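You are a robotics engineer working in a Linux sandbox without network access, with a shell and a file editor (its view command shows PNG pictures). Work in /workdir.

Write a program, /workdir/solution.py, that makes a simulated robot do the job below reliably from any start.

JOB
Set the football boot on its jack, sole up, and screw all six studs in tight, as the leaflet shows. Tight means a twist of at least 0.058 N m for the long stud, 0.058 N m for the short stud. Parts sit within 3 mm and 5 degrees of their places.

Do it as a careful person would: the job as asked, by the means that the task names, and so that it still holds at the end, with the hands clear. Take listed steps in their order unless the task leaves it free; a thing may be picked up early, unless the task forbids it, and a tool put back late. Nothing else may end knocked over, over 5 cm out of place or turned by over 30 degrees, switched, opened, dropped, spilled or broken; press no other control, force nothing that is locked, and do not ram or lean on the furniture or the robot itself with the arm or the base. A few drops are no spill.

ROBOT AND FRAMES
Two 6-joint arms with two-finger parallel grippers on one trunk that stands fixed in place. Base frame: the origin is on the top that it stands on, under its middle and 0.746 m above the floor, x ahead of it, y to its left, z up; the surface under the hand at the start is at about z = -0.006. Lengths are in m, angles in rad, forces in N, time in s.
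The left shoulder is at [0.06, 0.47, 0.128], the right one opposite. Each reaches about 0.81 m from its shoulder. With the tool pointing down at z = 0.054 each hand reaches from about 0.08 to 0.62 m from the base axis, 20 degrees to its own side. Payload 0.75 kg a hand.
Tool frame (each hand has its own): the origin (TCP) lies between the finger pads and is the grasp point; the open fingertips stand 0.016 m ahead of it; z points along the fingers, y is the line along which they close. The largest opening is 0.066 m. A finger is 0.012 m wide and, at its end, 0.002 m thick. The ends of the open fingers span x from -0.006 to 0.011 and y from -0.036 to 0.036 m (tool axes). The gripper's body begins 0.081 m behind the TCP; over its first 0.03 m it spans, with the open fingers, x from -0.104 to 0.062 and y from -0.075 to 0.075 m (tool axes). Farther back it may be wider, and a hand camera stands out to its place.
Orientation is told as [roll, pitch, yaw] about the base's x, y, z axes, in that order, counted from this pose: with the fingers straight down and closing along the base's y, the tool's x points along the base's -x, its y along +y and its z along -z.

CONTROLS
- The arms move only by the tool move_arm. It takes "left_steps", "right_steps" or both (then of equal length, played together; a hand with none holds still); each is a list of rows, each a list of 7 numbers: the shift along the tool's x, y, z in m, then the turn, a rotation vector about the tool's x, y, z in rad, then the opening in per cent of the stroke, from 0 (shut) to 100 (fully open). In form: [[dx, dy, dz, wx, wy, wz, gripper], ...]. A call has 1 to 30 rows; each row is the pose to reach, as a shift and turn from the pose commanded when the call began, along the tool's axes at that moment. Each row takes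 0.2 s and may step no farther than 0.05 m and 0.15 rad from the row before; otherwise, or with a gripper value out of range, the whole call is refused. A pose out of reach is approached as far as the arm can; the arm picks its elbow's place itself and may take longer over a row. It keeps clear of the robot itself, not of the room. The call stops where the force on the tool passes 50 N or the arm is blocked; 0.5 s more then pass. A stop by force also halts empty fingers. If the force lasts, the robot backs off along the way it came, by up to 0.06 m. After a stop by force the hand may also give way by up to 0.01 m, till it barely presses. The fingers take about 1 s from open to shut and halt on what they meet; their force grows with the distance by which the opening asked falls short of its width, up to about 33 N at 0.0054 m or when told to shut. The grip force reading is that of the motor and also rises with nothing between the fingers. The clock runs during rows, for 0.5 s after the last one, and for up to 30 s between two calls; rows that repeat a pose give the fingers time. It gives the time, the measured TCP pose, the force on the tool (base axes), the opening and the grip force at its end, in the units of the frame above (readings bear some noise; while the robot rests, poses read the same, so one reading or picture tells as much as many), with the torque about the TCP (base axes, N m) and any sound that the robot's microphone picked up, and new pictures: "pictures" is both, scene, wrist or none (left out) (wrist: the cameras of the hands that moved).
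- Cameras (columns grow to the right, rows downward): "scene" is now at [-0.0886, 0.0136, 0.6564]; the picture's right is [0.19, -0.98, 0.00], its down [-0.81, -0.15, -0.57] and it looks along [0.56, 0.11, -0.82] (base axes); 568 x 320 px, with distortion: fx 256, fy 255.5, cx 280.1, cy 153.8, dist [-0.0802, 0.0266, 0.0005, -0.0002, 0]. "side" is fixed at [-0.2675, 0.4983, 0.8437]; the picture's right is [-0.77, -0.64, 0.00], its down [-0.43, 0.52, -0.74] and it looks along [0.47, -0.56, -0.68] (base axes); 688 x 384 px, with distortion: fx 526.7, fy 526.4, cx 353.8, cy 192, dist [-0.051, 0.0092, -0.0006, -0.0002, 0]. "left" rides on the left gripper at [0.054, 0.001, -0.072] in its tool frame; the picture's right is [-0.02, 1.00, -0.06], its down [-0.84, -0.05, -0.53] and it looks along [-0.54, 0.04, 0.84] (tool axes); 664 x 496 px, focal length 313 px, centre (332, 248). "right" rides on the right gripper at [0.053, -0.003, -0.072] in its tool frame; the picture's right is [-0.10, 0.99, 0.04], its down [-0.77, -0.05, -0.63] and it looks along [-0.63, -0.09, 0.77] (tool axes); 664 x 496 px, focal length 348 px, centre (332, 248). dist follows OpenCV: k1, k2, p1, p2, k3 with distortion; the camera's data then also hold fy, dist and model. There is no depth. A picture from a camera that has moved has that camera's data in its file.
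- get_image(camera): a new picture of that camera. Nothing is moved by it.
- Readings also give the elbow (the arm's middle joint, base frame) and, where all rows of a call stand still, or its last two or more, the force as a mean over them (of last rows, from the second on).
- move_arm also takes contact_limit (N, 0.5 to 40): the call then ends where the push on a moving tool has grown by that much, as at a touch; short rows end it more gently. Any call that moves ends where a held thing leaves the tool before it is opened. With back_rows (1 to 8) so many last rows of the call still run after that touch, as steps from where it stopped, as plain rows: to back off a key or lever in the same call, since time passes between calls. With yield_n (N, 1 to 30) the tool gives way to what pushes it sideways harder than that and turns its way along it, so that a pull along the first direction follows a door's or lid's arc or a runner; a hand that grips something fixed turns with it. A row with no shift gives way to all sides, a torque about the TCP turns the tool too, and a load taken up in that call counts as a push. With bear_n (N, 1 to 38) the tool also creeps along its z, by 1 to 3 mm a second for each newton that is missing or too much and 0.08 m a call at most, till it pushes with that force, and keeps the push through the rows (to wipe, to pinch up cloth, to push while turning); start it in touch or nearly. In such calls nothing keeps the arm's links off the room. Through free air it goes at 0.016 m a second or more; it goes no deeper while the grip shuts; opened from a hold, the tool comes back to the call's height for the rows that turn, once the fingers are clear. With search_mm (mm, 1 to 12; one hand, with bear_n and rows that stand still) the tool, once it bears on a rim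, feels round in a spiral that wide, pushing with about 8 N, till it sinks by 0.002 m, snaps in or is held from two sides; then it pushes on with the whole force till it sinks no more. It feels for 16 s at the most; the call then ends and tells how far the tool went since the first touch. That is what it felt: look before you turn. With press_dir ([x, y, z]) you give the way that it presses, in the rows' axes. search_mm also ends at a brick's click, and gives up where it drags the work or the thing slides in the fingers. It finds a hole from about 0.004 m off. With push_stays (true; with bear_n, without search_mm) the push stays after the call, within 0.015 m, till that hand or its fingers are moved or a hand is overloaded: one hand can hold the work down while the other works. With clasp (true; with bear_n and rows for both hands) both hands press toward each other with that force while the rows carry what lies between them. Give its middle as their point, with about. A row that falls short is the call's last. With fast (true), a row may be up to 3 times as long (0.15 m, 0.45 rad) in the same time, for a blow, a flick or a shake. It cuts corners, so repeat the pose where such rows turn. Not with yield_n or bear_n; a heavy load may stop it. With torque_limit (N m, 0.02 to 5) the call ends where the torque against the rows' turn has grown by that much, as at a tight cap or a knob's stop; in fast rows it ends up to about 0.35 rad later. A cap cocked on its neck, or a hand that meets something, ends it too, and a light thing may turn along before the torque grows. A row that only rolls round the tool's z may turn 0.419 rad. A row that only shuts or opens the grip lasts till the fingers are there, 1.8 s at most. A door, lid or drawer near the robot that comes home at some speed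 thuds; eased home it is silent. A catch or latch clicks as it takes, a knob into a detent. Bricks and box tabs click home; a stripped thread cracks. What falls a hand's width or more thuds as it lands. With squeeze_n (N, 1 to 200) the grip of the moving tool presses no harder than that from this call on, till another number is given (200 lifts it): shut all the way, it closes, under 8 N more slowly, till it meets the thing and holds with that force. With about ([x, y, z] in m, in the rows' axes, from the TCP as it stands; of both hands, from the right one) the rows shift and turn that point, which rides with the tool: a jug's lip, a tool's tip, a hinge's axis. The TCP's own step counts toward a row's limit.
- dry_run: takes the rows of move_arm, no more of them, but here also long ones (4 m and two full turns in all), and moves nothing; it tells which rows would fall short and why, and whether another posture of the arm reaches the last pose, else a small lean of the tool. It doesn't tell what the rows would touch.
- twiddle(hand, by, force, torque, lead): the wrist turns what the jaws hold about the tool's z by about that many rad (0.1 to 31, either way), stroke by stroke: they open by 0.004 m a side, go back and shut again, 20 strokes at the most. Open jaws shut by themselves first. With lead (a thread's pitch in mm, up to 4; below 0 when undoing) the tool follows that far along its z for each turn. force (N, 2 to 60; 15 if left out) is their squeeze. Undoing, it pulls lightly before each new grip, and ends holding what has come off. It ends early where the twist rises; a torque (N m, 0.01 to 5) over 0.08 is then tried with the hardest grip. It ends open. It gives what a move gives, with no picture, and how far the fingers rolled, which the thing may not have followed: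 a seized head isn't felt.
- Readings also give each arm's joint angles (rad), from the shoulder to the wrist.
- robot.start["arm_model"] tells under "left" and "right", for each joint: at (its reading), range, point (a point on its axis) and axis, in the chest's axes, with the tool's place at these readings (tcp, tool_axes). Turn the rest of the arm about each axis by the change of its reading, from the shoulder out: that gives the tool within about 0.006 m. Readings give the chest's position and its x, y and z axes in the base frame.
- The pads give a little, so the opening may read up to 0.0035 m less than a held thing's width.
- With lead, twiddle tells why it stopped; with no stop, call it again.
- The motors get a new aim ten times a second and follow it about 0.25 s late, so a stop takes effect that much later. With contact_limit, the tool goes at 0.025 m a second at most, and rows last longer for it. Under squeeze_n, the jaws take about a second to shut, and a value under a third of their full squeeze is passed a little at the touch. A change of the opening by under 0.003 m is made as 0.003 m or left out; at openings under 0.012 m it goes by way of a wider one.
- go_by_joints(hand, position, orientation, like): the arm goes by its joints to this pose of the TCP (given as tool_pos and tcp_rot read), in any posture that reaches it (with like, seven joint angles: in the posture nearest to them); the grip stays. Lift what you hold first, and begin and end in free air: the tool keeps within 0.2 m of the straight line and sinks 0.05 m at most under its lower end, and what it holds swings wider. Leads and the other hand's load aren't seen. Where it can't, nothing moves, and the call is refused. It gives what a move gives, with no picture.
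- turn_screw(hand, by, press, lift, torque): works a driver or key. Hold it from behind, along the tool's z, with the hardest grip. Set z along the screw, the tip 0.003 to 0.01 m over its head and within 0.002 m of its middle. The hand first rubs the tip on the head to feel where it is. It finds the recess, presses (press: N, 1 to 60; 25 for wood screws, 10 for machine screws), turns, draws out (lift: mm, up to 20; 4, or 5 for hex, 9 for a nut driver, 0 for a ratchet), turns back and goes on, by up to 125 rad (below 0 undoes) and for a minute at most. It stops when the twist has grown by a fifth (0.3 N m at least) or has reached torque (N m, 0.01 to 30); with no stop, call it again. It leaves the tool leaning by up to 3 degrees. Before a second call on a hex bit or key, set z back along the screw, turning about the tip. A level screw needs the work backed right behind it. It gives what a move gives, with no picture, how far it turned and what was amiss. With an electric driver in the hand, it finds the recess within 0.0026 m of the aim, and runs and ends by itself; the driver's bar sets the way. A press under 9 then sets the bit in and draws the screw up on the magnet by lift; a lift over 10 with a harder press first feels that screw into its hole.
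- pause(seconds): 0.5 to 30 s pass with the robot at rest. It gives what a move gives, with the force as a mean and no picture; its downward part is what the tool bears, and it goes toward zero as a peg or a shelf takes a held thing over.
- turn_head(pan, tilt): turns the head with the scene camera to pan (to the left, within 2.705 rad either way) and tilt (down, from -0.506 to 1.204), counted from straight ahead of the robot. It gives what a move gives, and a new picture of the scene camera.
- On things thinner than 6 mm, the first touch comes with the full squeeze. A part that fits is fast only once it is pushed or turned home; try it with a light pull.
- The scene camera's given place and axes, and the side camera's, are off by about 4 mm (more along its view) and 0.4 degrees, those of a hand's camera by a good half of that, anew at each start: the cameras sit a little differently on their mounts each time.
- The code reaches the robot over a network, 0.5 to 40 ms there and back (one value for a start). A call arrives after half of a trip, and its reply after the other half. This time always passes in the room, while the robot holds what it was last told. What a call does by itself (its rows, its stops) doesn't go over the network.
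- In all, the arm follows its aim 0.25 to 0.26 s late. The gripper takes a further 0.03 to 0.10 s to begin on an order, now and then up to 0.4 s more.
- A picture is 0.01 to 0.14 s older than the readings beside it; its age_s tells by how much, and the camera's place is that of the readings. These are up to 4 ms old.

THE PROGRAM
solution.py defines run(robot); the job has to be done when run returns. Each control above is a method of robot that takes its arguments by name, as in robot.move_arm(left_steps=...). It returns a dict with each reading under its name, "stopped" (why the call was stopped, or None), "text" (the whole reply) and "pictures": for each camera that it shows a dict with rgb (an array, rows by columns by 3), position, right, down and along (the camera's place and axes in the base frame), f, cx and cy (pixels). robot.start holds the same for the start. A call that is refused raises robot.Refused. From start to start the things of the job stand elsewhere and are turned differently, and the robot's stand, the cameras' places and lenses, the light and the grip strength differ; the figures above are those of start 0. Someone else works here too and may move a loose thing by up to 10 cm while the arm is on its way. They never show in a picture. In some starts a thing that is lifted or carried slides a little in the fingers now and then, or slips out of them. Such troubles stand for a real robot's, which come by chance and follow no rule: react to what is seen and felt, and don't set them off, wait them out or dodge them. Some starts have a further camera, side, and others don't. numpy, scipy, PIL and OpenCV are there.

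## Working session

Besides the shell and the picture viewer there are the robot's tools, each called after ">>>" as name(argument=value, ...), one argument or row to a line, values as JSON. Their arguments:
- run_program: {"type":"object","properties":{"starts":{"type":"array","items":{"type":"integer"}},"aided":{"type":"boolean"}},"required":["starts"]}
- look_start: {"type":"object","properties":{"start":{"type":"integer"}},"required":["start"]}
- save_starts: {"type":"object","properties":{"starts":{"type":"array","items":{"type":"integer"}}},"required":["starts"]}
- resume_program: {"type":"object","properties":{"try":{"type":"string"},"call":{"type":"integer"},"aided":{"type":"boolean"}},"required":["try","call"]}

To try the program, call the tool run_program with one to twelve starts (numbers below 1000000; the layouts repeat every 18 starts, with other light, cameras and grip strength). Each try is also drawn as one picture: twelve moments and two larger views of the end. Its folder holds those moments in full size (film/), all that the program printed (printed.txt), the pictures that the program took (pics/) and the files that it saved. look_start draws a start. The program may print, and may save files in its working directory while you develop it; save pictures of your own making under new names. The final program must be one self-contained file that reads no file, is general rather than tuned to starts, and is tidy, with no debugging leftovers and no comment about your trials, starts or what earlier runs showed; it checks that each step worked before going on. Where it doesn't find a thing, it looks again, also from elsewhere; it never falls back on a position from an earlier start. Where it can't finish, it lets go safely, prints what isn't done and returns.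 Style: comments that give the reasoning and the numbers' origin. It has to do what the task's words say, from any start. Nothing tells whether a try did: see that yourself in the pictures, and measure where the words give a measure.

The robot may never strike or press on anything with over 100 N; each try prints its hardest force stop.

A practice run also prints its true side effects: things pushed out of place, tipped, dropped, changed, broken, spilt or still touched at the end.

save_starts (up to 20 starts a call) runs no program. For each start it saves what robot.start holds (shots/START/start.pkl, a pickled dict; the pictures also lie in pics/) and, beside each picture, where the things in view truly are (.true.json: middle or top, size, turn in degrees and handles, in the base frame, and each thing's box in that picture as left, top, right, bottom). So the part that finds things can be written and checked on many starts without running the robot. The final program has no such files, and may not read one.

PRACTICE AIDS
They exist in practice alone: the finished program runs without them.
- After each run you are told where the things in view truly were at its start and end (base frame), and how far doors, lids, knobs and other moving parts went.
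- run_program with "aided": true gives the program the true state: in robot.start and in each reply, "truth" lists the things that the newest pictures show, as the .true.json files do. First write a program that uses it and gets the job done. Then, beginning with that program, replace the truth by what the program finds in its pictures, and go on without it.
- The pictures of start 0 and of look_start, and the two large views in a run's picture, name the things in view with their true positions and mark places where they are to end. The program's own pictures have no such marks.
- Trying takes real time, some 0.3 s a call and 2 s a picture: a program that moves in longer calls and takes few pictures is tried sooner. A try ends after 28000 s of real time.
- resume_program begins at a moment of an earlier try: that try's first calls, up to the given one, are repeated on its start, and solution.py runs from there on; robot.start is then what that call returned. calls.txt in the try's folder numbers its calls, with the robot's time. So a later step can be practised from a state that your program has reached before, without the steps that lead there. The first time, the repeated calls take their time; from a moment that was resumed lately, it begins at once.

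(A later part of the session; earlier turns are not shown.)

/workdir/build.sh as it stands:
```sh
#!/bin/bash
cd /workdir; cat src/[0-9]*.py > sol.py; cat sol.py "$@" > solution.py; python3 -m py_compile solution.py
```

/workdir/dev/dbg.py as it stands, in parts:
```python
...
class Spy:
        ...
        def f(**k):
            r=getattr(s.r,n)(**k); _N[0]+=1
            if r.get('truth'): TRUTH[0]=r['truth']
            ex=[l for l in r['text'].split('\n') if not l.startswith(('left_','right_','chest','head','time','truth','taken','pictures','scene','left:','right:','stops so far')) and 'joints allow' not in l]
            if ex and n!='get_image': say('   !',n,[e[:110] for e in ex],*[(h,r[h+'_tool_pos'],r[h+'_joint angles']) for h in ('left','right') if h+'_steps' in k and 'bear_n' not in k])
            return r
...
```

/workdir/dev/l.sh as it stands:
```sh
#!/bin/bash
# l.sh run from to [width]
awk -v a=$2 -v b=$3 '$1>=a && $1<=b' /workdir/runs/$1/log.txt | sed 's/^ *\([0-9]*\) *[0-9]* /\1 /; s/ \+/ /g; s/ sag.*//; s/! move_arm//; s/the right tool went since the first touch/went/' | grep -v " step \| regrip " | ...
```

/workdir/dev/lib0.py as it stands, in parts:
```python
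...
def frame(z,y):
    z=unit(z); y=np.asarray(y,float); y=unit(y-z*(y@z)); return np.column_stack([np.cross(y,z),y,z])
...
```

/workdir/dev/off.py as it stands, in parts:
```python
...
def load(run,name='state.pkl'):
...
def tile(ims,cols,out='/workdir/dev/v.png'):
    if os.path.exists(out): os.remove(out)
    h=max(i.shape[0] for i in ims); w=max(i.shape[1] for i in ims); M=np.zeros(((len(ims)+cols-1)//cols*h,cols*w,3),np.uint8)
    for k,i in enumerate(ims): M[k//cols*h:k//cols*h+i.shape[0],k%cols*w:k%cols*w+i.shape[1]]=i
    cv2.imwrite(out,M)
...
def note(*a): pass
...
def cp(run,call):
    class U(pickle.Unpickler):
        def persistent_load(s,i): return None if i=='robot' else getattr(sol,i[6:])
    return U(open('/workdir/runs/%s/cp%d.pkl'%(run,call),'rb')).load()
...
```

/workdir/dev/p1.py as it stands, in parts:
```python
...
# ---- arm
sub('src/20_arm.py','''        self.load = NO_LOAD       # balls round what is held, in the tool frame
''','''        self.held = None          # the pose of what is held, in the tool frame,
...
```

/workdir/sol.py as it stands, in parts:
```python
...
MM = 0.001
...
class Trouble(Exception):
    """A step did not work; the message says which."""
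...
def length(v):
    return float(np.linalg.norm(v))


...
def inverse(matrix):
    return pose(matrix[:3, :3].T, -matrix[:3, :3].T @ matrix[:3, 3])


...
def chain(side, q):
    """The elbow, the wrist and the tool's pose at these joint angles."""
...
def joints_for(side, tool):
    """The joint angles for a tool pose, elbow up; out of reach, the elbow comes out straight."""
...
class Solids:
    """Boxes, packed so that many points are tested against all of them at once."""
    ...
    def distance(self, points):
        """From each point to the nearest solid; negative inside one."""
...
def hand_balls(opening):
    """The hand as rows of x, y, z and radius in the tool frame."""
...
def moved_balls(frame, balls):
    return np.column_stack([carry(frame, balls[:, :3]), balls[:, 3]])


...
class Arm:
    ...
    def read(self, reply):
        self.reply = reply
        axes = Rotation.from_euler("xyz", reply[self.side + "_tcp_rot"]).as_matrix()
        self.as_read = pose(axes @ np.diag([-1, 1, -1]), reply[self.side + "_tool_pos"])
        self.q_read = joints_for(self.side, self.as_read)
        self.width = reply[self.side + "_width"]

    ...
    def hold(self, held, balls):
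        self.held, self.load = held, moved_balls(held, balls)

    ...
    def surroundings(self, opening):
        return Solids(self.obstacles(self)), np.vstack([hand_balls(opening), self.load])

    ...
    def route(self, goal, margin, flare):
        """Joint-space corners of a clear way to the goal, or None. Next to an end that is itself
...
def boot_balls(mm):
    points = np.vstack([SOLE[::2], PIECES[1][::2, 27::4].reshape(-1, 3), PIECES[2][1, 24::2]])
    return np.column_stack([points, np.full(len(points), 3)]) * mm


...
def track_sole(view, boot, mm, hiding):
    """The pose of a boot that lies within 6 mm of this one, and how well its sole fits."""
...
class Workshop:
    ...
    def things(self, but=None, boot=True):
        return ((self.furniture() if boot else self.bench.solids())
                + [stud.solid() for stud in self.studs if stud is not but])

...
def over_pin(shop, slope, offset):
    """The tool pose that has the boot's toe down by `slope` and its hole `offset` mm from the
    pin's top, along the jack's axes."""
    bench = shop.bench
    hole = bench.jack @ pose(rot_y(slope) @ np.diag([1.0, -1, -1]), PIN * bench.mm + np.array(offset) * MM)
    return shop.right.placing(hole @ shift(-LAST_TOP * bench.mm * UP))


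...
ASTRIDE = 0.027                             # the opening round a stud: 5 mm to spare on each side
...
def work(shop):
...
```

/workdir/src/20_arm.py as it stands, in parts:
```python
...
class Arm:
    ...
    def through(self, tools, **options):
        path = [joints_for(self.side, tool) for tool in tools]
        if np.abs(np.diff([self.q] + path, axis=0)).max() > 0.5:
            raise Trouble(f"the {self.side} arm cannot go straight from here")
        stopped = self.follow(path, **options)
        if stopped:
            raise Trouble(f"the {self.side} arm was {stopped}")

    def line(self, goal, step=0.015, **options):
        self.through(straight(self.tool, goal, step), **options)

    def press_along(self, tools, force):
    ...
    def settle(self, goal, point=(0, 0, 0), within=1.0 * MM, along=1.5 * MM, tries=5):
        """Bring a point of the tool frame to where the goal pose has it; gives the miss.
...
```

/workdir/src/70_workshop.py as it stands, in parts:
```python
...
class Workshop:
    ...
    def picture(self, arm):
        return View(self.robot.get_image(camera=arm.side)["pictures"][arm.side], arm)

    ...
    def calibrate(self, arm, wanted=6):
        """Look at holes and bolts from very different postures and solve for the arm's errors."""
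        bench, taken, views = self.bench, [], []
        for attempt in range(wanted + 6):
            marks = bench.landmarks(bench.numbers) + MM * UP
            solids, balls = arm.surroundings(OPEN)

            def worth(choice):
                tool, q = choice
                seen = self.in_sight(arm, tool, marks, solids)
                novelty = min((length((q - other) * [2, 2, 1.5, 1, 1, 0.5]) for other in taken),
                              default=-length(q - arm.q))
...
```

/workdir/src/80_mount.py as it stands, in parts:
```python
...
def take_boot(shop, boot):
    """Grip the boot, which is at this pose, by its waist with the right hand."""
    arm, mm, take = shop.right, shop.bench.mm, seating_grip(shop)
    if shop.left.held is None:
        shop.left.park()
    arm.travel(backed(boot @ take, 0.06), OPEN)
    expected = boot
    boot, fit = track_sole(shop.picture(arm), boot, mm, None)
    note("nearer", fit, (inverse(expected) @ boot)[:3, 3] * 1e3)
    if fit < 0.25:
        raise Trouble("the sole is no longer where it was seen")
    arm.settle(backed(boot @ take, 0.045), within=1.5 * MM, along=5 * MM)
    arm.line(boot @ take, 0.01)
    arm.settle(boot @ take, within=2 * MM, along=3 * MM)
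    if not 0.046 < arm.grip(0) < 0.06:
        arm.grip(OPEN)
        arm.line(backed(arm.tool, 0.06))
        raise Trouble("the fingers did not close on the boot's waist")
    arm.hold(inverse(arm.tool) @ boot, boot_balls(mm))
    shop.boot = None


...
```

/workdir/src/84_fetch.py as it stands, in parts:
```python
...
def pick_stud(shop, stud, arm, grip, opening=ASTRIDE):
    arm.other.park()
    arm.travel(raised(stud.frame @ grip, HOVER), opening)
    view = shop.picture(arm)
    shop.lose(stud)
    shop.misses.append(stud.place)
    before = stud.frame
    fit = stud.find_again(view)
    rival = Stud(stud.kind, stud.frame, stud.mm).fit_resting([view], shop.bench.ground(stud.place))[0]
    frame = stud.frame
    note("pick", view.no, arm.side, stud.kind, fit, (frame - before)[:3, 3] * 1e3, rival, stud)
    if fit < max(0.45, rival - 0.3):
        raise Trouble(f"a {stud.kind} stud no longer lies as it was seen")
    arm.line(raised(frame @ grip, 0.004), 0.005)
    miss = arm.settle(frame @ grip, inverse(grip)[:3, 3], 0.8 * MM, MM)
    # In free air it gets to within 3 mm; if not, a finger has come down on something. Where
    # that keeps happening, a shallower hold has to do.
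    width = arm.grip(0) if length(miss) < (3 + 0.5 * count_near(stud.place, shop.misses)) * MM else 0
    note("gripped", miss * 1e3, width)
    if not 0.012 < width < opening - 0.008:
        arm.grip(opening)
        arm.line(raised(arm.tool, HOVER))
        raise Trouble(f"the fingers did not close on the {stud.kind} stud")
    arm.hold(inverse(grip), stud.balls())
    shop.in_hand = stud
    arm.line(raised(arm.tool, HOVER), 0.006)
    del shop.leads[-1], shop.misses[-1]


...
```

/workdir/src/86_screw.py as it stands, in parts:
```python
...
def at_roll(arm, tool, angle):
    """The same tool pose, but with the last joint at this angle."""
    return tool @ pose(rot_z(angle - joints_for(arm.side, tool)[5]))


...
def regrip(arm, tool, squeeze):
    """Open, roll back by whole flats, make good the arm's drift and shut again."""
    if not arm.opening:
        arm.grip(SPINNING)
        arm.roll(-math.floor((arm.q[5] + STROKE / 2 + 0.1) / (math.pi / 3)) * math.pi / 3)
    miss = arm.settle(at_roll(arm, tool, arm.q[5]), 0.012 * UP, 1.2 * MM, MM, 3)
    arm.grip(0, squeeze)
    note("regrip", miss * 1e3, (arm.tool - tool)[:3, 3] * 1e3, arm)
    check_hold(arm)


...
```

```bash
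cd /workdir/dev && cat > t60.py <<'E'
from off import *
w,V,S=load('039_start107')
s=cp('039_start107',710)
v=V[72]
arm=s.right
print('table',s.bench.table, 'errors',arm.errors[:8])
print('hover tool',v.tool)
q=np.array([1.909, 0.066, 2.519, -0.853, 1.03, 2.564])
print('reading at hover',S['pics'][72]['reply']['right_joint angles'],S['pics'][72]['reply']['right_wrist_force'],S['pics'][72]['reply']['right_tool_pos'])
arm.q_read=q
t=arm.tool; print(t*1000)
b=moved_balls(t,hand_balls(ASTRIDE))
so=Solids(s.things())
d=so.distance(b[:,:3])-b[:,3]
for k in np.argsort(d)[:4]: print(d[k]*1e3,hand_balls(ASTRIDE)[k]*1e3,b[k]*1e3)
H=hand_balls(ASTRIDE); far=np.where(H[:,2]<-0.05)[0]
for k in far[np.argsort(d[far])[:3]]: print(d[k]*1e3,H[k]*1e3,b[k]*1e3)
print(chain('right',arm.q)[:2])
tile([cv2.resize(V[k].rgb[...,::-1],None,fx=.75,fy=.75) for k in (72,73)],2)
E
python3 t60.py; cd ..; dev/l.sh 039_start107 718 730 220; grep -n "passed its limit\|blocked" runs/03[2-9]*/log.txt | cut -c1-260 | sed 's/runs.//; s/! move_arm//; s/stopped in //; s/the force on the tool passed its limit//; s/(the readings are from after the//'
```

```text
table -0.007031991616562369 errors [ 0.01  0.01 -0.01 -0.05  0.01 -0.   -0.    0.01]
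hover tool [[-0.7  -0.04  0.72  0.12]
 [ 0.03  1.    0.08 -0.22]
 [-0.72  0.08 -0.69  0.04]
 [ 0.    0.    0.    1.  ]]
reading at hover [1.923, 0.028, 0.0, 2.487, -0.85, 1.08, 2.559] [0.5, 1.9, 2.8] [0.1136, -0.2322, 0.0387]
[[-708.23  -42.09  704.72  119.47]
 [  -6.75  998.58   52.85 -232.99]
 [-705.95   32.68 -707.51   25.97]
 [   0.      0.      0.   1000.  ]]
0.027701078950975733 [  7.7 -13.5  16.    0. ] [ 125.86 -245.67    8.77    0.  ]
0.11681061879886476 [  7.7 -15.8  16.    0. ] [ 125.96 -247.97    8.7     0.  ]
1.8254705083650078 [  8.78 -13.9   12.     0.24] [ 122.29 -246.29   10.83    0.24]
2.2478456747112388 [  8.78 -17.18  12.     0.24] [ 122.43 -249.56   10.72    0.24]
39.06159237022473 [ 52.   0. -76.  11.] [  29.08 -237.35   43.03   11.  ]
49.580016286347735 [ 28.22 -42.5  -60.     4.56] [  58.99 -278.79   47.11    4.56]
50.3969442965026 [ 28.22 -17.5  -60.     4.56] [  57.94 -253.82   47.92    4.56]
(array([ 0.03, -0.39,  0.42]), array([-0.02, -0.24,  0.17]))
718 inspect 73 long 0.904 [ 129.26 -246.7 0.29] est y-178 t89 | truth ('long ', [0.127, -0.245, 0.001], -179.0, 90) 0.257
718 plan right 5 slant 47.000
721 pick 74 right long 1.064 [0.02 0.35 0.04] 1.174 est y-179 t89 | truth ('long ', [0.127, -0.245, 0.001], -179.0, 90)
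728 gripped [ 0.1 0.35 -0.43] 0.015
032_start54/log.txt:269: 549  934     ['row 3 (right hand):  at 54 N '] ('right', [0.2472, -0.3344, 0.0256], [1.251, 0.033, 0.0, 2.571, -0.916, 1.019, 2.663])
032_start54/log.txt:270: 549  934 TROUBLE the right arm was row 3 (right hand):  at 54 N  stop); the commanded pose is now the measured one
034_start59/log.txt:289: 614  970     ['row 4 (right hand): the arm was blocked (hand on something outside); the commanded pose is now the '] ('right', [0.2919, 0.0698, 0.126], [0.937, 0.724, 0.0, 0.984, 0.759, 1.309, -0.295])
034_start59/log.txt:290: 614  970 TROUBLE the right arm was row 4 (right hand): the arm was blocked (hand on something outside); the commanded pose is now the measured one
034_start64/log.txt:234: 500  797     ['row 6 (right hand):  at 57 N '] ('right', [0.269, -0.1, 0.0818], [1.07, 0.199, 0.0, 1.831, -0.037, 0.922, -0.155])
034_start64/log.txt:235: 500  797 TROUBLE the right arm was row 6 (right hand):  at 57 N  stop); the commanded pose is now the measured one
034_start64/log.txt:245: 517  857     ['row 6 (right hand):  at 56 N '] ('right', [0.2702, -0.0967, 0.0803], [1.107, 0.159, 0.0, 1.916, -0.148, 0.771, 0.026])
034_start64/log.txt:246: 517  857 TROUBLE the right arm was row 6 (right hand):  at 56 N  stop); the commanded pose is now the measured one
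034_start64/log.txt:252: 527  889     ['row 6 (right hand):  at 50 N '] ('right', [0.2749, -0.0957, 0.0789], [1.124, 0.187, 0.0, 1.88, -0.222, 0.819, 0.154])
034_start64/log.txt:253: 527  889 TROUBLE the right arm was row 6 (right hand):  at 50 N  stop); the commanded pose is now the measured one
035_start71/log.txt:393: 768 1102     ['row 3 (right hand):  at 60 N '] ('right', [0.1186, -0.2449, 0.0218], [1.904, 0.061, 0.0, 2.527, -0.853, 1.03, 2.564])
035_start71/log.txt:394: 768 1102 TROUBLE the right arm was row 3 (right hand):  at 60 N  stop); the commanded pose is now the measured one
036_start79/log.txt:55: 132  451     ['row 2 (right hand):  at 50 N '] ('right', [0.3177, 0.0698, 0.1063], [0.972, 0.499, 0.0, 1.525, 1.011, 0.571, -1.566])
036_start79/log.txt:56: 132  451 TROUBLE the right arm was row 2 (right hand):  at 50 N  stop); the commanded pose is now the measured one
036_start79/log.txt:58: 135  461     ['row 9 (right hand):  at 50 N '] ('right', [0.3188, 0.0691, 0.1068], [0.96, 0.499, 0.0, 1.546, 1.11, 0.572, -1.679])
036_start79/log.txt:59: 135  461 TROUBLE the right arm was row 9 (right hand):  at 50 N  stop); the commanded pose is now the measured one
039_start107/log.txt:24: 124  279     ['row 15 (right hand): the arm was blocked; the commanded pose is now the measured one'] ('right', [0.2675, 0.1552, 0.0906], [1.011, 0.838, 0.0, 1.19, 1.524, 0.902, 1.649])
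039_start107/log.txt:25: 124  279 TROUBLE the right arm was row 15 (right hand): the arm was blocked; the commanded pose is now the measured one
039_start107/log.txt:349: 715 1119     ['row 3 (right hand):  at 60 N '] ('right', [0.1163, -0.2418, 0.0219], [1.909, 0.066, 0.0, 2.519, -0.853, 1.03, 2.564])
039_start107/log.txt:350: 715 1119 TROUBLE the right arm was row 3 (right hand):  at 60 N  stop); the commanded pose is now the measured one
```

View /workdir/dev/v.png

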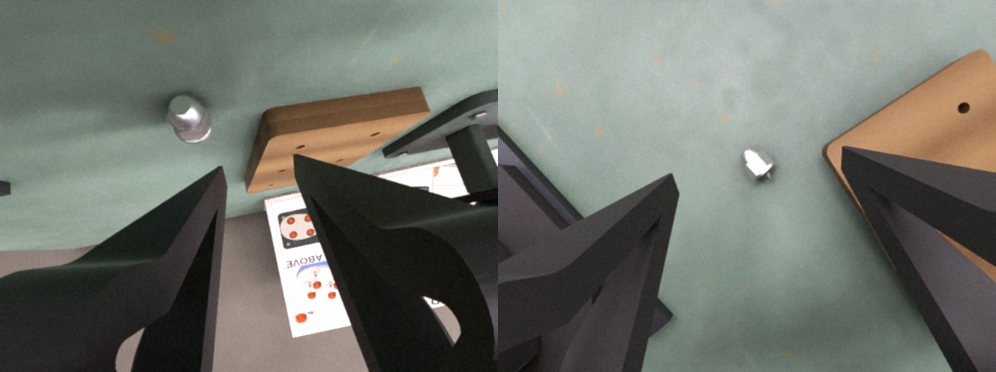

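```bash
cd /workdir/dev && ../dev/l.sh 039_start107 90 140 220; cat > t61.py <<'E'
from off import *
w,V,S=load('039_start107')
ks=[v.no for v in V if v.call in (123,126)]
import glob; print(sorted(glob.glob('../runs/039_start107/cp*'))[:4])
calls=sorted(int(f.split('cp')[-1][:-4]) for f in glob.glob('../runs/039_start107/cp*'))
s=cp('039_start107',[c for c in calls if c<123][-1]); s.boot=None
arm=s.right
for k in ks:
    r=S['pics'][k]['reply']; print(k,r['right_joint angles'],r['right_tool_pos'],r['right_wrist_force'],r['left_tool_pos'])
arm.hold(V[ks[0]].held,boot_balls(s.bench.mm))
s.left.read(S['pics'][ks[0]]['reply'])
for q in (None,np.array([1.011, 0.838, 1.19, 1.524, 0.902, 1.649])):
    if q is None: arm.read(S['pics'][ks[0]]['reply'])
    else: arm.q_read=q
    so,H=arm.surroundings(0.052); b=moved_balls(arm.tool,H); d=so.distance(b[:,:3])-b[:,3]
    print(arm.q)
    for k in np.argsort(d)[:3]: print(d[k]*1e3,H[k]*1e3,b[k]*1e3)
arm.read(S['pics'][ks[0]]['reply']); arm.opening=0
g=joints_for('right',over_pin(s,.14,[0,0,40])); print(g, arm.route(g,.015,.2), s.bench.jack[:3,3])
tile([cv2.resize(V[k].rgb[...,::-1],None,fx=.75,fy=.75) for k in ks],2)
E
python3 t61.py
```

```text
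92 gripped [0.12 0.03 0.99] 0.015
101 inspect 26 short 1.545 [370.43 166.11 0.29] est y89 t89 | truth ('short', [0.368, 0.168, 0.001], 90.0, 90) 0.500
101 checkpoint 101 cleared
103 boot 0.851 0.005 [0. 0. 1.]
105 boot close 0.828 [0.33 0.19 0. ] [0. 0. 1.]
108 grasped w25.5 g33 F[ 1.7 -2.1 0.3] T[0.3 0.14 0.01]
112 passing [ 7.78 -0.29 -1. ] [0. 0.01 0.01]
115 nearer 0.629 [-0.81 -0.4 0.07]
123 held 0.398 [ 0.4 -0.02 -0.33] [0. 0.01 0. ]
124  ['stopped in row 15 (right hand): the arm was blocked; the commanded pose is now the measured one'] ('right', [0.2675, 0.1552, 0.0906], [1.011, 0.838, 0.0, 1.19, 1.524, 0.902, 1.649])
124 TROUBLE the right arm was stopped in row 15 (right hand): the arm was blocked; the commanded pose is now the measured one
126 held 0.421 [-0.3 0.05 0.13] [-0. -0. -0.]
129 held 0.421 [ 0.02 -0.05 0.25] [0. 0. 0.]
131 held 0.407 [-0.02 -0.22 -0.04] [-0. 0. -0.]
134 held 0.437 [-2.11 0.38 1.53] [ 0. 0.17 -0. ]
134 searched [ 0.04 1.5 -17.07] slope -0.004 w54.9 g33 F[ -3.9 -15. 1.1] T[ 0.18 0.04 -0.01]
138 seated 36 0.703 [ 0.61 -1.85 0.29] [-0.01 0. -0. ]
138 checkpoint 138 next stud
138 plan left 2 slant 55.000
['../runs/039_start107/cp101.pkl', '../runs/039_start107/cp138.pkl', '../runs/039_start107/cp159.pkl', '../runs/039_start107/cp278.pkl']
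31 [0.97, 0.836, 0.0, 1.19, 2.149, 0.763, 2.459] [0.3567, 0.1686, 0.1572] [0.6, -0.1, 0.3] [0.2978, 0.4794, 0.2693]
32 [1.011, 0.838, 0.0, 1.19, 1.524, 0.902, 1.649] [0.2675, 0.1552, 0.0903] [0.3, -0.3, 0.4] [0.2979, 0.4795, 0.2694]
[0.98 0.85 1.18 2.09 0.78 2.46]
29.383869195644728 [100.17  26.06  -3.04   2.97] [446.47 174.37 123.47   2.97]
30.717696728996323 [105.65  12.37  -3.11   2.97] [451.9  174.63 137.17   2.97]
30.760252049683633 [106.16  12.01   5.49   2.97] [451.89 183.24 137.53   2.97]
[1.02 0.85 1.18 1.47 0.92 1.65]
4.7678997787787125 [-71.06   7.68  43.7    2.97] [233.64 160.61   0.71   2.97]
5.9478283929840625 [-71.09  -0.12  48.47   2.97] [224.77 162.48   1.89   2.97]
6.146036660945193 [-61.17  -1.23  74.21   2.97] [215.52 188.49   2.08   2.97]
[ 1.18  0.5   1.13  0.04  1.38 -0.24] [array([0.98, 0.85, 1.18, 2.09, 0.78, 2.46]), array([ 1.1 ,  0.64,  0.85,  0.16,  1.51, -0.32]), array([ 1.18,  0.5 ,  1.13,  0.04,  1.38, -0.24])] [ 0.25  0.01 -0.01]
```

View /workdir/dev/v.png

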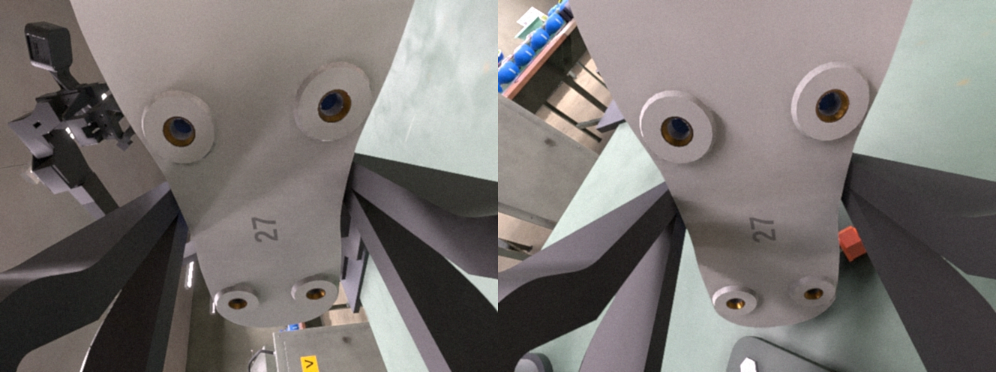

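```bash
cd /workdir && cat dev/ed.py && python3 - <<'E'
import re
def sub(f,a,b):
    s=open(f).read(); assert s.count(a)==1,(f,a,s.count(a)); open(f,'w').write(s.replace(a,b))
sub('src/20_arm.py','''            raise Trouble(f"the {self.side} arm was {stopped}")
        if opening and opening > self.opening:''','''            raise Trouble(f"the {self.side} arm was {stopped}")
        # A slanting approach from more than the fingers' spare room would land on the work.
        if length((goal - self.tool)[:2, 3]) > 6 * MM:
            self.line(goal)
        if opening and opening > self.opening:''')
sub('src/80_mount.py','''    expected = boot
    boot, fit = track_sole(shop.picture(arm), boot, mm, None)
    note("nearer", fit, (inverse(expected) @ boot)[:3, 3] * 1e3)''','''    boot, fit = track_sole(shop.picture(arm), boot, mm, None)
    note("nearer", fit, boot[:3, 3] * 1e3)''')
sub('src/84_fetch.py','''    before = stud.frame
''','')
sub('src/84_fetch.py','(frame - before)[:3, 3] * 1e3','(frame[:3, 3] - shop.leads[-1]) * 1e3, (frame @ grip - arm.tool)[:3, 3] * 1e3')
sub('src/86_screw.py','    miss = arm.settle(at_roll(arm, tool, arm.q[5])','    arm.settle(at_roll(arm, tool, arm.q[5])')
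sub('src/86_screw.py','note("regrip", miss * 1e3, ','note("regrip", ')
sub('src/70_workshop.py','for attempt in range(wanted + 6)','for _ in range(wanted + 6)')
E
python3 dev/final.py
cat src/30_view.py src/40_bench.py
```

```text
def sub(f,a,b,n=1):
    f='/workdir/'+f; s=open(f).read(); assert s.count(a)>=1,(f,a)
    assert n==0 or s.count(a)==1,('many',f,a); open(f,'w').write(s.replace(a,b))
def app(f,t): open('/workdir/'+f,'a').write(t)
def cut(f,a,b,new):
    """replace from the start of a up to (not including) b"""
    f='/workdir/'+f; s=open(f).read(); i=s.index(a); j=s.index(b,i+1) if b else len(s); open(f,'w').write(s[:i]+new+s[j:])
lines 2628 longest 109 False []
# ---------------------------------------------------------------- pictures

def sample(image, pixels):
    """The image between its pixels, 0 outside it. A pixel's middle lies at + 0.5."""
    flat = np.clip(pixels, -9, 9999).astype(np.float32).reshape(-1, 2) - 0.5
    count = len(flat)
    flat = np.pad(flat, ((0, 512 - count % 512), (0, 0))).reshape(-1, 512, 2)
    values = cv2.remap(image, flat, None, cv2.INTER_LINEAR)
    return values.reshape(-1, *image.shape[2:])[:count].reshape(pixels.shape[:-1] + image.shape[2:])


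def blur(image, sigma):
    return cv2.GaussianBlur(image.astype(np.float32), (0, 0), sigma)


def is_blue(rgb):
    red, green, blue = np.moveaxis(rgb.astype(np.float32), -1, 0)
    return (blue > 1.55 * red + 10) & (blue > 1.22 * green + 5)


class View:
    """A picture with its camera. A hand camera's place follows the arm's known errors."""

    def __init__(self, picture, arm=None):
        self.rgb, self.arm = np.ascontiguousarray(picture["rgb"], np.uint8), arm
        self.focal = np.array([picture["f"], picture.get("fy", picture["f"])])
        self.centre = np.array([picture["cx"], picture["cy"]])
        self.radial = picture.get("dist", (0, 0))[:2]       # the other terms are under 0.2 px
        axes = axes_from(picture["along"], picture["right"])
        self.camera = pose(axes, picture["position"])
        self.edge_maps = {}
        self.free = np.ones(self.rgb.shape[:2], np.uint8)   # 0 where the fingers are
        if arm:
            self.q_read, self.width = arm.q_read, arm.width
            self.bracket = inverse(arm.as_read) @ self.camera
            self.place(arm.errors)
            for sign in (1, -1):
                self.mask(carry(self.tool, finger_points(self.width, sign)))
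            self.free = cv2.erode(self.free, np.ones((7, 7), np.uint8), borderValue=0)

    def place(self, errors):
        self.tool = tool_pose(self.arm.side, self.q_read + Arm.joint_error(self.q_read, errors))
        self.camera = self.tool @ pose(cv2.Rodrigues(errors[11:14])[0] @ self.bracket[:3, :3],
                                       errors[8:11] + self.bracket[:3, 3])

    def mask(self, points):
        """Disregard the part of the picture that these points span."""
        pixels = np.clip(self.project(points), -3000, 3000)
        cv2.fillConvexPoly(self.free, cv2.convexHull(pixels.astype(np.int32)), 0)

    @property
    def eye(self):
        return self.camera[:3, 3]

    def project(self, points):
        local = (np.asarray(points) - self.eye) @ self.camera[:3, :3]
        flat = local[..., :2] / np.maximum(local[..., 2:], 1e-3)
        if self.radial[0]:
            square = np.minimum(np.sum(flat ** 2, -1, keepdims=True), 3)
            flat = flat * (1 + self.radial[0] * square + self.radial[1] * square ** 2)
        return self.centre + self.focal * flat

    def ray(self, pixels):
        flat = bent = (np.asarray(pixels) - self.centre) / self.focal
        for _ in range(5):
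            square = np.sum(flat ** 2, -1, keepdims=True)
            flat = bent / (1 + self.radial[0] * square + self.radial[1] * square ** 2)
        return unit(np.concatenate([flat, np.ones_like(square)], -1)) @ self.camera[:3, :3].T

    def on_level(self, pixels, height):
        ray = self.ray(pixels)
        return self.eye + ray * (height - self.eye[2]) / np.minimum(ray[..., 2:], -1e-3)

    def pixels_per_m(self, point):
        return self.focal[0] / max((point - self.eye) @ self.camera[:3, 2], 0.01)

    def sees(self, points, solids=None):
        points = np.asarray(points)
        seen = sample(self.free, self.project(points)) > 0
        seen &= (points - self.eye) @ self.camera[:3, 2] > 0.02
        return seen & ~solids.hide(self.eye, points).reshape(seen.shape) if solids else seen

    def colours(self, points):
        return sample(self.rgb, self.project(points))

    def edge_map(self, sigma):
        """Colour edges as vectors at twice their normal's angle, 0 to 1 long.

        Each is measured against the strongest edge close by, so a faint outline counts
        nearly as much as a glint, and grain (some 2 grey levels a pixel) hardly at all.
        """
        if sigma not in self.edge_maps:
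            smooth = blur(16 * np.sqrt(self.rgb.astype(np.float32)), sigma)
            dx, dy = (cv2.Scharr(smooth, -1, *way) / 32 for way in ((1, 0), (0, 1)))
            xx, yy, xy = (dx * dx).sum(2), (dy * dy).sum(2), (dx * dy).sum(2)
            size = np.sqrt(xx + yy) + 1e-6
            near = cv2.dilate(size, np.ones((2 * round(2 * sigma) + 1,) * 2, np.uint8))
            weight = 1 / (size * (near + 3.5 / sigma))
            self.edge_maps[sigma] = np.dstack([(xx - yy) * weight, 2 * xy * weight])
        return self.edge_maps[sigma]

    def edge_match(self, poses, points, ways, sigma):
        """For each pose and model edge point, -1 to 1: how well an edge runs along it there."""
        axes, at = poses[:, :3, :3].transpose(0, 2, 1), poses[:, None, :3, 3]
        pixels = self.project(points @ axes + at)
        way = unit(self.project((points + 0.2 * MM * ways) @ axes + at) - pixels)
        found = sample(self.edge_map(sigma), pixels)
        return (found[..., 0] * (way[..., 1] ** 2 - way[..., 0] ** 2)
                - found[..., 1] * 2 * way[..., 0] * way[..., 1])

    def spots(self, darkness, radii, least):
        """The middles of round spots in an image of darkness, the plainest first."""
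        layers = []
        for radius in radii:
            smooth = blur(darkness, radius * 0.7)
            xx, yy, xy = (cv2.Sobel(smooth, -1, *way) / 4 for way in ((2, 0), (0, 2), (1, 1)))
            # The smaller curvature: large on a spot, but not along a line or an edge.
            layers.append((-(xx + yy) / 2 - np.hypot((xx - yy) / 2, xy)) * radius ** 2)
        strength = np.max(layers, 0) * self.free
        peak = (strength == cv2.dilate(strength, np.ones((9, 9), np.uint8))) & (strength > least)
        rows, columns = np.nonzero(peak)
        order = np.argsort(-strength[rows, columns])[:60]
        return np.column_stack([columns, rows])[order] + 0.5


def outline(corners, spacing, closed=True):
    """Evenly spaced points along a line through these corners, and its direction at each."""
    corners = np.array(corners, float)
    if closed:
        corners = np.vstack([corners, corners[:1]])
    sides = np.diff(corners, axis=0)
    ends = np.r_[0, np.cumsum(np.linalg.norm(sides, axis=1))]
    count = max(2, round(ends[-1] / spacing))
    marks = (np.arange(count) + 0.5) * ends[-1] / count
    side = np.searchsorted(ends, marks) - 1
    ways = unit(sides[side])
    return corners[side] + ways * (marks - ends[side])[:, None], ways


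def ring(radius, height=0.0, corners=36, phase=0.0):
    angles = phase + np.arange(corners) * 2 * math.pi / corners
    return np.column_stack([radius * np.cos(angles), radius * np.sin(angles),
                            np.full(corners, height)])


def joined(outlines):
    return tuple(np.vstack(part) for part in zip(*outlines))


def find_shape(view, frame, edges, reach):
    """The pixel of a small shape's origin, sought this many pixels round its expected place.

    Gives the pixel and how well the shape fits there (0 to 1).
    """
    points, ways = edges
    across = view.camera[:3, :2].T / view.pixels_per_m(frame[:3, 3])

    def score(offsets, sigma=0.8):
        poses = np.tile(frame, (len(offsets), 1, 1))
        poses[:, :3, 3] += offsets @ across
        return view.edge_match(poses, points, ways, sigma).mean(1)

    steps = np.arange(-reach, reach + 0.1, 1.0)
    offsets = grid(steps, steps).reshape(-1, 2)
    best, fit = climb(score, offsets[np.argmax(score(offsets))], [0.5, 0.5], 4, 40)
    return view.project(frame[:3, 3] + best @ across), fit


def match_pattern(view, points, spots, reach, within):
    """Pair known points with spots, allowing for a camera that points off by `reach` rad.

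    Two pairs fix a shift, turn and small zoom of the picture; the one that brings most points
    to `within` pixels of a spot wins. Gives {index of the point: pixel}.
    """
    as_complex = np.array([1, 1j])
    expected, found = view.project(points) @ as_complex, spots @ as_complex
    near = [np.nonzero(np.abs(found - pixel) < reach * view.focal[0])[0] for pixel in expected]
    best, pairs = 0, {}
    for i, j in itertools.combinations(range(len(points)), 2):
        for a, b in itertools.product(near[i], near[j]):
            zoom = (found[b] - found[a]) / (expected[j] - expected[i])
            if abs(zoom - 1) > 1.3 * reach:
                continue
            gaps = np.abs((found[a] + zoom * (expected - expected[i]))[:, None] - found)
            value = (np.clip(1.5 - 0.5 * gaps.min(1) / within, 0, None) @ (gaps.min(1) < within)
                     - abs(found[a] - expected[i]) / view.focal[0])
            if value > best:
                best = value
                pairs = {k: spots[row.argmin()] for k, row in enumerate(gaps) if row.min() < within}
    return pairs


def crossing(views, points):
    """Where the lines of sight to these points, one in each view, come nearest together."""
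    across = [np.eye(3) - np.outer(*[unit(point - view.eye)] * 2)
              for view, point in zip(views, points)]
    return np.linalg.solve(sum(across), sum(part @ point for part, point in zip(across, points)))


# ------------------------------------------------------------ jack and rack
# Sizes are in mm, measured in calibrated pictures of a set whose rack holes are 49 mm apart.
# Jack, rack, boot and studs share one scale, which is found with the calibration.
# The jack's frame: on the table under the middle of its plate, x toward the toe cradle.

PLATE, RACK = (93.2, 53.8, 9.8), (47.3, 71.7, 15.7)     # half length, half width, height
BOLTS = np.array([(x, y, 12.5) for x in (-78.3, 78.3) for y in (-39.2, 39.2)])
RACK_HOLES = np.array([(x, y, RACK[2]) for x in (-24.5, 24.5) for y in (-49, 0, 49)])
PIN = np.array([-46.7, 1.0, 48.3])                  # the pin's tip
SEAT = 31.0                                         # height of the shoulder under the pin
# The leaflet, in m: an A3 sheet that leans back from its lower edge.
SHEET = np.array([(0, -0.21, 0), (0, 0.21, 0), (0.134, 0.21, 0.265), (0.134, -0.21, 0.265)])


def flat_poses(rows, height):
    """Level poses from rows of x, y and heading."""
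    zero = np.zeros(len(rows))
    return varied(np.eye(4), np.column_stack([rows[:, :2], zero + height, zero, zero, rows[:, 2]]))


def mean_under(view, image, poses, points):
    places = points @ poses[:, :3, :3].transpose(0, 2, 1) + poses[:, None, :3, 3]
    return sample(image.astype(np.float32), view.project(places)).mean(1)


def rim(size, wider):
    x, y = size[0] + wider, size[1] + wider
    return outline([(x, y, size[2]), (-x, y, size[2]), (-x, -y, size[2]), (x, -y, size[2])],
                   10)[0] * MM


def warmth(rgb, table):
    """0 on the table, about 1 on wood and 2 on orange, whatever the colour cast."""
    return np.log((rgb + 8.0) / (table + 8.0)) @ [2, -1, -1]


def woodiness(view):
    return np.clip(warmth(view.rgb, table_colour(view)) / 0.7, 0, 1)


def table_colour(view):
    places = grid(np.arange(0.08, 0.42, 0.01), np.arange(-0.35, 0.35, 0.01), [0]).reshape(-1, 3)
    seen = view.sees(places)
    return np.median(view.colours(places[seen]) if seen.any() else view.rgb[0], 0)


def fingertip_edges(opening):
    """The outline of both fingertips as the hand's own camera sees it."""
    lines = [((-7.1, 1.5, 2), (-2, 0, 16)), ((-2, 0, 16), (7.7, 0, 16)),
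             ((7.7, 2.3, 16), (11.3, 7.05, 2))]
    return joined(outline((np.array(line) * MM + [0, opening / 2, 0]) * [1, sign, 1], MM, False)
                  for line in lines for sign in (1, -1))


def fingertip_offset(view):
    """How far the camera truly sits from its given place, told by the open fingertips."""
    edges, tool = fingertip_edges(view.width), view.camera @ inverse(view.bracket)

    def score(offsets, sigma=0.7):
        poses = varied(tool, np.column_stack([offsets, 0 * offsets]))
        return view.edge_match(poses, *edges, sigma).mean(1)

    offsets = grid(*[np.arange(-8, 8.1) * MM] * 3).reshape(-1, 3)
    best, _ = climb(lambda rows: score(rows, 1.5), offsets[np.argmax(score(offsets, 2.5))], [MM] * 3)
    return -climb(score, best, [0.3 * MM] * 3)[0]


class Bench:
    """Where jack, rack and leaflet stand; and the arms' errors, which are solved with them."""

    # What each unknown may be expected to be off by: an arm's errors, then `numbers`.
    ARM_SPREAD = np.array([0.03, 0.015, 0.02, 0.06, 0.06, 0.08, 0.005, 0.005]
                          + [0.00025] * 3 + [0.005] * 3)
    SPREAD = np.array([0.012, 0.012, 0.006, 0.03, 0.04, 0.012, 0.003, 0.01])

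    def __init__(self, arms):
        self.arms = arms
        self.numbers = self.guess = None    # jack x, y, z, heading; scale; rack x, y, heading
        self.leaflet = None
        self.sightings = {}                 # view: {landmark's index: pixel}
        self.camera_offsets = {arm: [] for arm in arms}

    @staticmethod
    def frames(numbers):
        jack = pose(rot_z(numbers[3]), numbers[:3])
        return jack, jack @ pose(rot_z(numbers[7]), [numbers[5], numbers[6], 0])

    jack = property(lambda self: self.frames(self.numbers)[0])
    rack = property(lambda self: self.frames(self.numbers)[1])
    table = property(lambda self: self.numbers[2])
    mm = property(lambda self: self.numbers[4] * MM)    # one of the model's mm, in m

    def landmarks(self, numbers):
        """The six rack holes, then the four bolts."""
        jack, rack = self.frames(numbers)
        mm = numbers[4] * MM
        return np.vstack([carry(rack, RACK_HOLES * mm), carry(jack, BOLTS * mm)])

    def ground(self, points):
        """The height of what a stud at these points would lie on: table, plate, rack or mounted
        sole. Within 4 mm of a slab there is no room for it on the table."""
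        height = np.full(np.shape(points)[:-1], self.table)
        for frame, size, rounding in ((self.jack, PLATE, 14), (self.rack, RACK, 6)):
            local = np.abs(carry(inverse(frame), points)[..., :2]) / self.mm
            beside = np.linalg.norm(np.maximum(local - size[:2] + rounding, 0), axis=-1) - rounding
            height = np.where(beside < 4, self.table + size[2] * self.mm, height)
        sole = self.table + (SEAT + LAST_TOP - SOLE[0, 2]) * self.mm
        return np.where(points[..., 2] > sole, sole, height)

    def sheet(self):
        """The leaflet and its stand; and a wall that may be right behind, square to the jack."""
        wall = pose(self.jack[:3, :3], self.leaflet[:3, 3])
        sheet = self.leaflet @ pose(axes_from(SHEET[3] - SHEET[0], [1, 0, 0]))
        return [box(sheet, [-0.006, -0.218, 0], [0.03, 0.218, 0.305]),
                box(self.leaflet, [0.05, -0.218, 0], [0.2, 0.218, 0.1]),
                box(self.leaflet, [0.1, -0.218, 0], [0.2, 0.218, 0.21]),
                box(wall, [-2, 0.2, -1], [2, 1, 2])]

    def solids(self):
        base = np.eye(4)
        # The trunk with its leaning mast, and the arms' feet.
        solids = [box(base, [-0.06, -0.06, 0], [0.06, 0.06, 0.1], 0.06),
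                  rod([0, 0, 0.05], [-0.15, 0, 0.45], 0.04)]
        for shoulder in SHOULDER.values():
            solids += [box(shift(shoulder), [-0.22, -0.115, -0.14], [0.125, 0.115, -0.105]),
                       box(shift(shoulder), [-0.09, -0.09, -0.14], [0.09, 0.09, 0.04], 0.09)]
        if self.numbers is None:
            return solids + [box(base, [-1, -1, -1], [1, 1, 0.02]),
                             box(base, [0.05, -0.35, 0], [0.8, 0.4, 0.12])]
        solids.append(box(base, [-1, -1, -1], [1, 1, self.table]))
        if self.leaflet is not None:
            solids += self.sheet()
        jack, mm = self.jack, self.mm
        parts = [(jack, (-PLATE[0], -PLATE[1], -9), PLATE, 14),
                 (self.rack, (-RACK[0], -RACK[1], -9), RACK, 6),
                 (jack, (50, -17, 0), (63, 6, 64), 0),          # the cradle's post,
                 (jack, (50, -50, 62), (63, 40, 71), 0),        # its bar
                 (jack, (50, -50, 62), (63, -43, 101), 0),      # and its cheeks
                 (jack, (50, 33, 62), (63, 40, 101), 0)]
        cone = jack @ shift(PIN * [1, 1, 0] * mm)
        parts += [(cone, (-radius, -radius, 0), (radius, radius, top), radius)
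                  for radius, top in ((20, 15), (17, 22), (14, SEAT), (4, PIN[2]))]
        return solids + [box(frame, np.array(low) * mm, np.array(high) * mm, rounding * mm)
                         for frame, low, high, rounding in parts]

    def find_roughly(self, view):
        """Jack and rack in the head's picture: a dark slab with a wooden one beside it."""
        table = table_colour(view)
        wood = woodiness(view)
        dark = np.clip(2 * np.log((table[1] + 8) / (view.rgb[..., 1] + 8.0)), -0.5, 1)
        dark *= (1 - wood) * ~is_blue(view.rgb)

        def slab(image, size, rows, width):
            poses = flat_poses(rows, -0.005)
            return (mean_under(view, image, poses, rim(size, -width))
                    - mean_under(view, image, poses, rim(size, width)))

        rows = grid(np.arange(0.08, 0.56, 0.015), np.arange(-0.45, 0.45, 0.015),
                    np.arange(0, math.pi, 0.2)).reshape(-1, 3)
        rack, rack_fit = climb(lambda rows: slab(wood, RACK, rows, 3) + slab(wood, RACK, rows, 7),
                               rows[np.argmax(slab(wood, RACK, rows, 14))], [0.007, 0.007, 0.1], 12)
        rows = np.array([(*(rack[:2] - apart * rot_z(way)[:2, 0]), way)
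                         for way in (rack[2], rack[2] - math.pi)
                         for apart in np.arange(0.14, 0.3, 0.005)])
        jack, jack_fit = climb(lambda rows: slab(dark, PLATE, rows, 4) + slab(dark, PLATE, rows, 8),
                               rows[np.argmax(slab(dark, PLATE, rows, 10))], [0.004, 0.004, 0.02])
        if rack_fit < 0.7 or jack_fit < 0.2:
            return False
        self.guess = np.array([*jack[:2], -0.005, jack[2], 0.98, length((rack - jack)[:2]), 0, 0])
        self.numbers = self.guess.copy()
        return True

    def find_leaflet(self, view):
        """The leaflet in the head's picture: far more red light than the green table gives."""
        white = np.clip(np.log((view.rgb[..., 0] + 8.0) / (table_colour(view)[0] + 8)) / 0.45, 0, 1)
        edge = outline(SHEET, 0.025)[0]
        outward = unit(edge - SHEET.mean(0))

        def score(rows, width):
            poses = flat_poses(rows, self.table)
            return (mean_under(view, white, poses, edge - width * outward)
                    - mean_under(view, white, poses, edge + width * outward))

        rows = grid(np.arange(0.24, 0.7, 0.02), np.arange(-0.4, 0.4, 0.02),
                    np.arange(-0.9, 0.9, 0.1)).reshape(-1, 3)
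        starts = rows[np.argsort(-score(rows, 0.02))[:4]]
        best, fit = max((climb(lambda rows: score(rows, 0.004) + score(rows, 0.01), start,
                               [0.012, 0.012, 0.05], 10) for start in starts), key=itemgetter(1))
        if fit > 0.6:
            self.leaflet = flat_poses(best[None], self.table)[0]
        return fit > 0.6

    def note_holes(self, view, reach):
        """Pick the rack's holes out of a picture whose camera may point well off."""
        holes = self.landmarks(self.numbers)[:6]
        radius = 2.5 * MM * view.pixels_per_m(holes.mean(0))
        wood = blur(woodiness(view), 3 * radius)
        spots = view.spots(-np.log(view.rgb[..., 0] + 20.0), radius * np.array([0.6, 0.9, 1.3]),
                           np.where(wood > 0.6, 0.08, np.inf))
        pairs = match_pattern(view, holes, spots, reach, 3 + 25 * reach)
        # The pattern, slid on by one hole, would still match four.
        if len(pairs) >= 5:
            self.sightings[view] = pairs
            self.camera_offsets[view.arm].append(fingertip_offset(view))
        return len(pairs) >= 5

    def note_landmarks(self, view, reach, solids):
        """Find each landmark exactly, within this many pixels of where it is expected."""
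        view.place(view.arm.errors)
        shapes = [ring(2.55)] * 6 + [ring(5.3, corners=6, phase=math.pi / 2)] * 4
        places = self.landmarks(self.numbers)
        found = {}
        for index, (place, shape) in enumerate(zip(places, shapes)):
            if view.sees(place + ring(5, 0.5, 6) * MM, solids).all():
                pixel, fit = find_shape(view, pose(self.jack[:3, :3], place),
                                        outline(shape * self.mm, 0.7 * MM), reach)
                if fit > (0.36 if reach > 2 else 0.25):
                    found[index] = pixel
        self.sightings[view] = found

    def misses(self, view, errors, places):
        view.place(errors)
        seen = self.sightings[view]
        # A bolt's shiny head is found less exactly than a hole.
        weights = np.where(np.array(list(seen)) < 6, 1, 0.5)[:, None]
        return (weights * (view.project(places[list(seen)]) - list(seen.values()))).ravel()

    def solve(self, rounds=4):
        """Adjust the arms' errors and the bench to all sightings; gives the median miss in px."""
        spread = np.r_[np.tile(self.ARM_SPREAD, 2), self.SPREAD]
        prior = np.r_[np.zeros(28), self.guess]
        for k, arm in enumerate(self.arms):
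            if self.camera_offsets[arm]:
                prior[14 * k + 8:14 * k + 11] = np.median(self.camera_offsets[arm], 0)
        x = np.r_[self.arms[0].errors, self.arms[1].errors, self.numbers]
        # The fingertips fix where the camera is as seen from them, 0.1 m along its view, so
        # a turn of the camera has to come with the matching shift.
        mixing = np.eye(36)
        for k in (0, 14):
            mixing[k + 8:k + 11, k + 11:k + 14] = np.cross(np.eye(3), [-0.05, 0, 0.085]).T
        weighted = mixing / spread[:, None]
        for count in range(rounds):
            normal, slope, all_misses = weighted.T @ weighted, weighted.T @ weighted @ (x - prior), []
            places = self.landmarks(x[28:])
            nudged = [self.landmarks(x[28:] + 1e-5 * step) for step in np.eye(8)]
            for view in filter(self.sightings.get, self.sightings):
                own = 14 * self.arms.index(view.arm) + np.arange(14)
                columns = [self.misses(view, x[own] + 1e-5 * step, places) for step in np.eye(14)]
                columns += [self.misses(view, x[own], others) for others in nudged]
                miss = self.misses(view, x[own], places)
                jacobian, used = (np.array(columns) - miss).T / 1e-5, np.r_[own, 28:36]
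                # Good sightings agree to 0.3 px; wild ones lose their weight round by round.
                weights = 1 / 0.3 ** 2 / (1 + (miss / max(0.7, 20 / 5 ** count)) ** 2)
                normal[np.ix_(used, used)] += jacobian.T @ (weights[:, None] * jacobian)
                slope[used] += jacobian.T @ (weights * miss)
                all_misses += list(np.abs(miss))
            x = x - np.linalg.solve(normal, slope)
        self.arms[0].errors, self.arms[1].errors, self.numbers = x[:14], x[14:28], x[28:]
        for view in self.sightings:
            view.place(view.arm.errors)
        return float(np.median(all_misses)) if all_misses else math.inf
```

```bash
cd /workdir && ./build.sh dev/dbg.py && df -h /workdir | tail -1 && du -sh runs
```

```text
/dev/vda        252G   13G   69G  16% /
10G	runs
```

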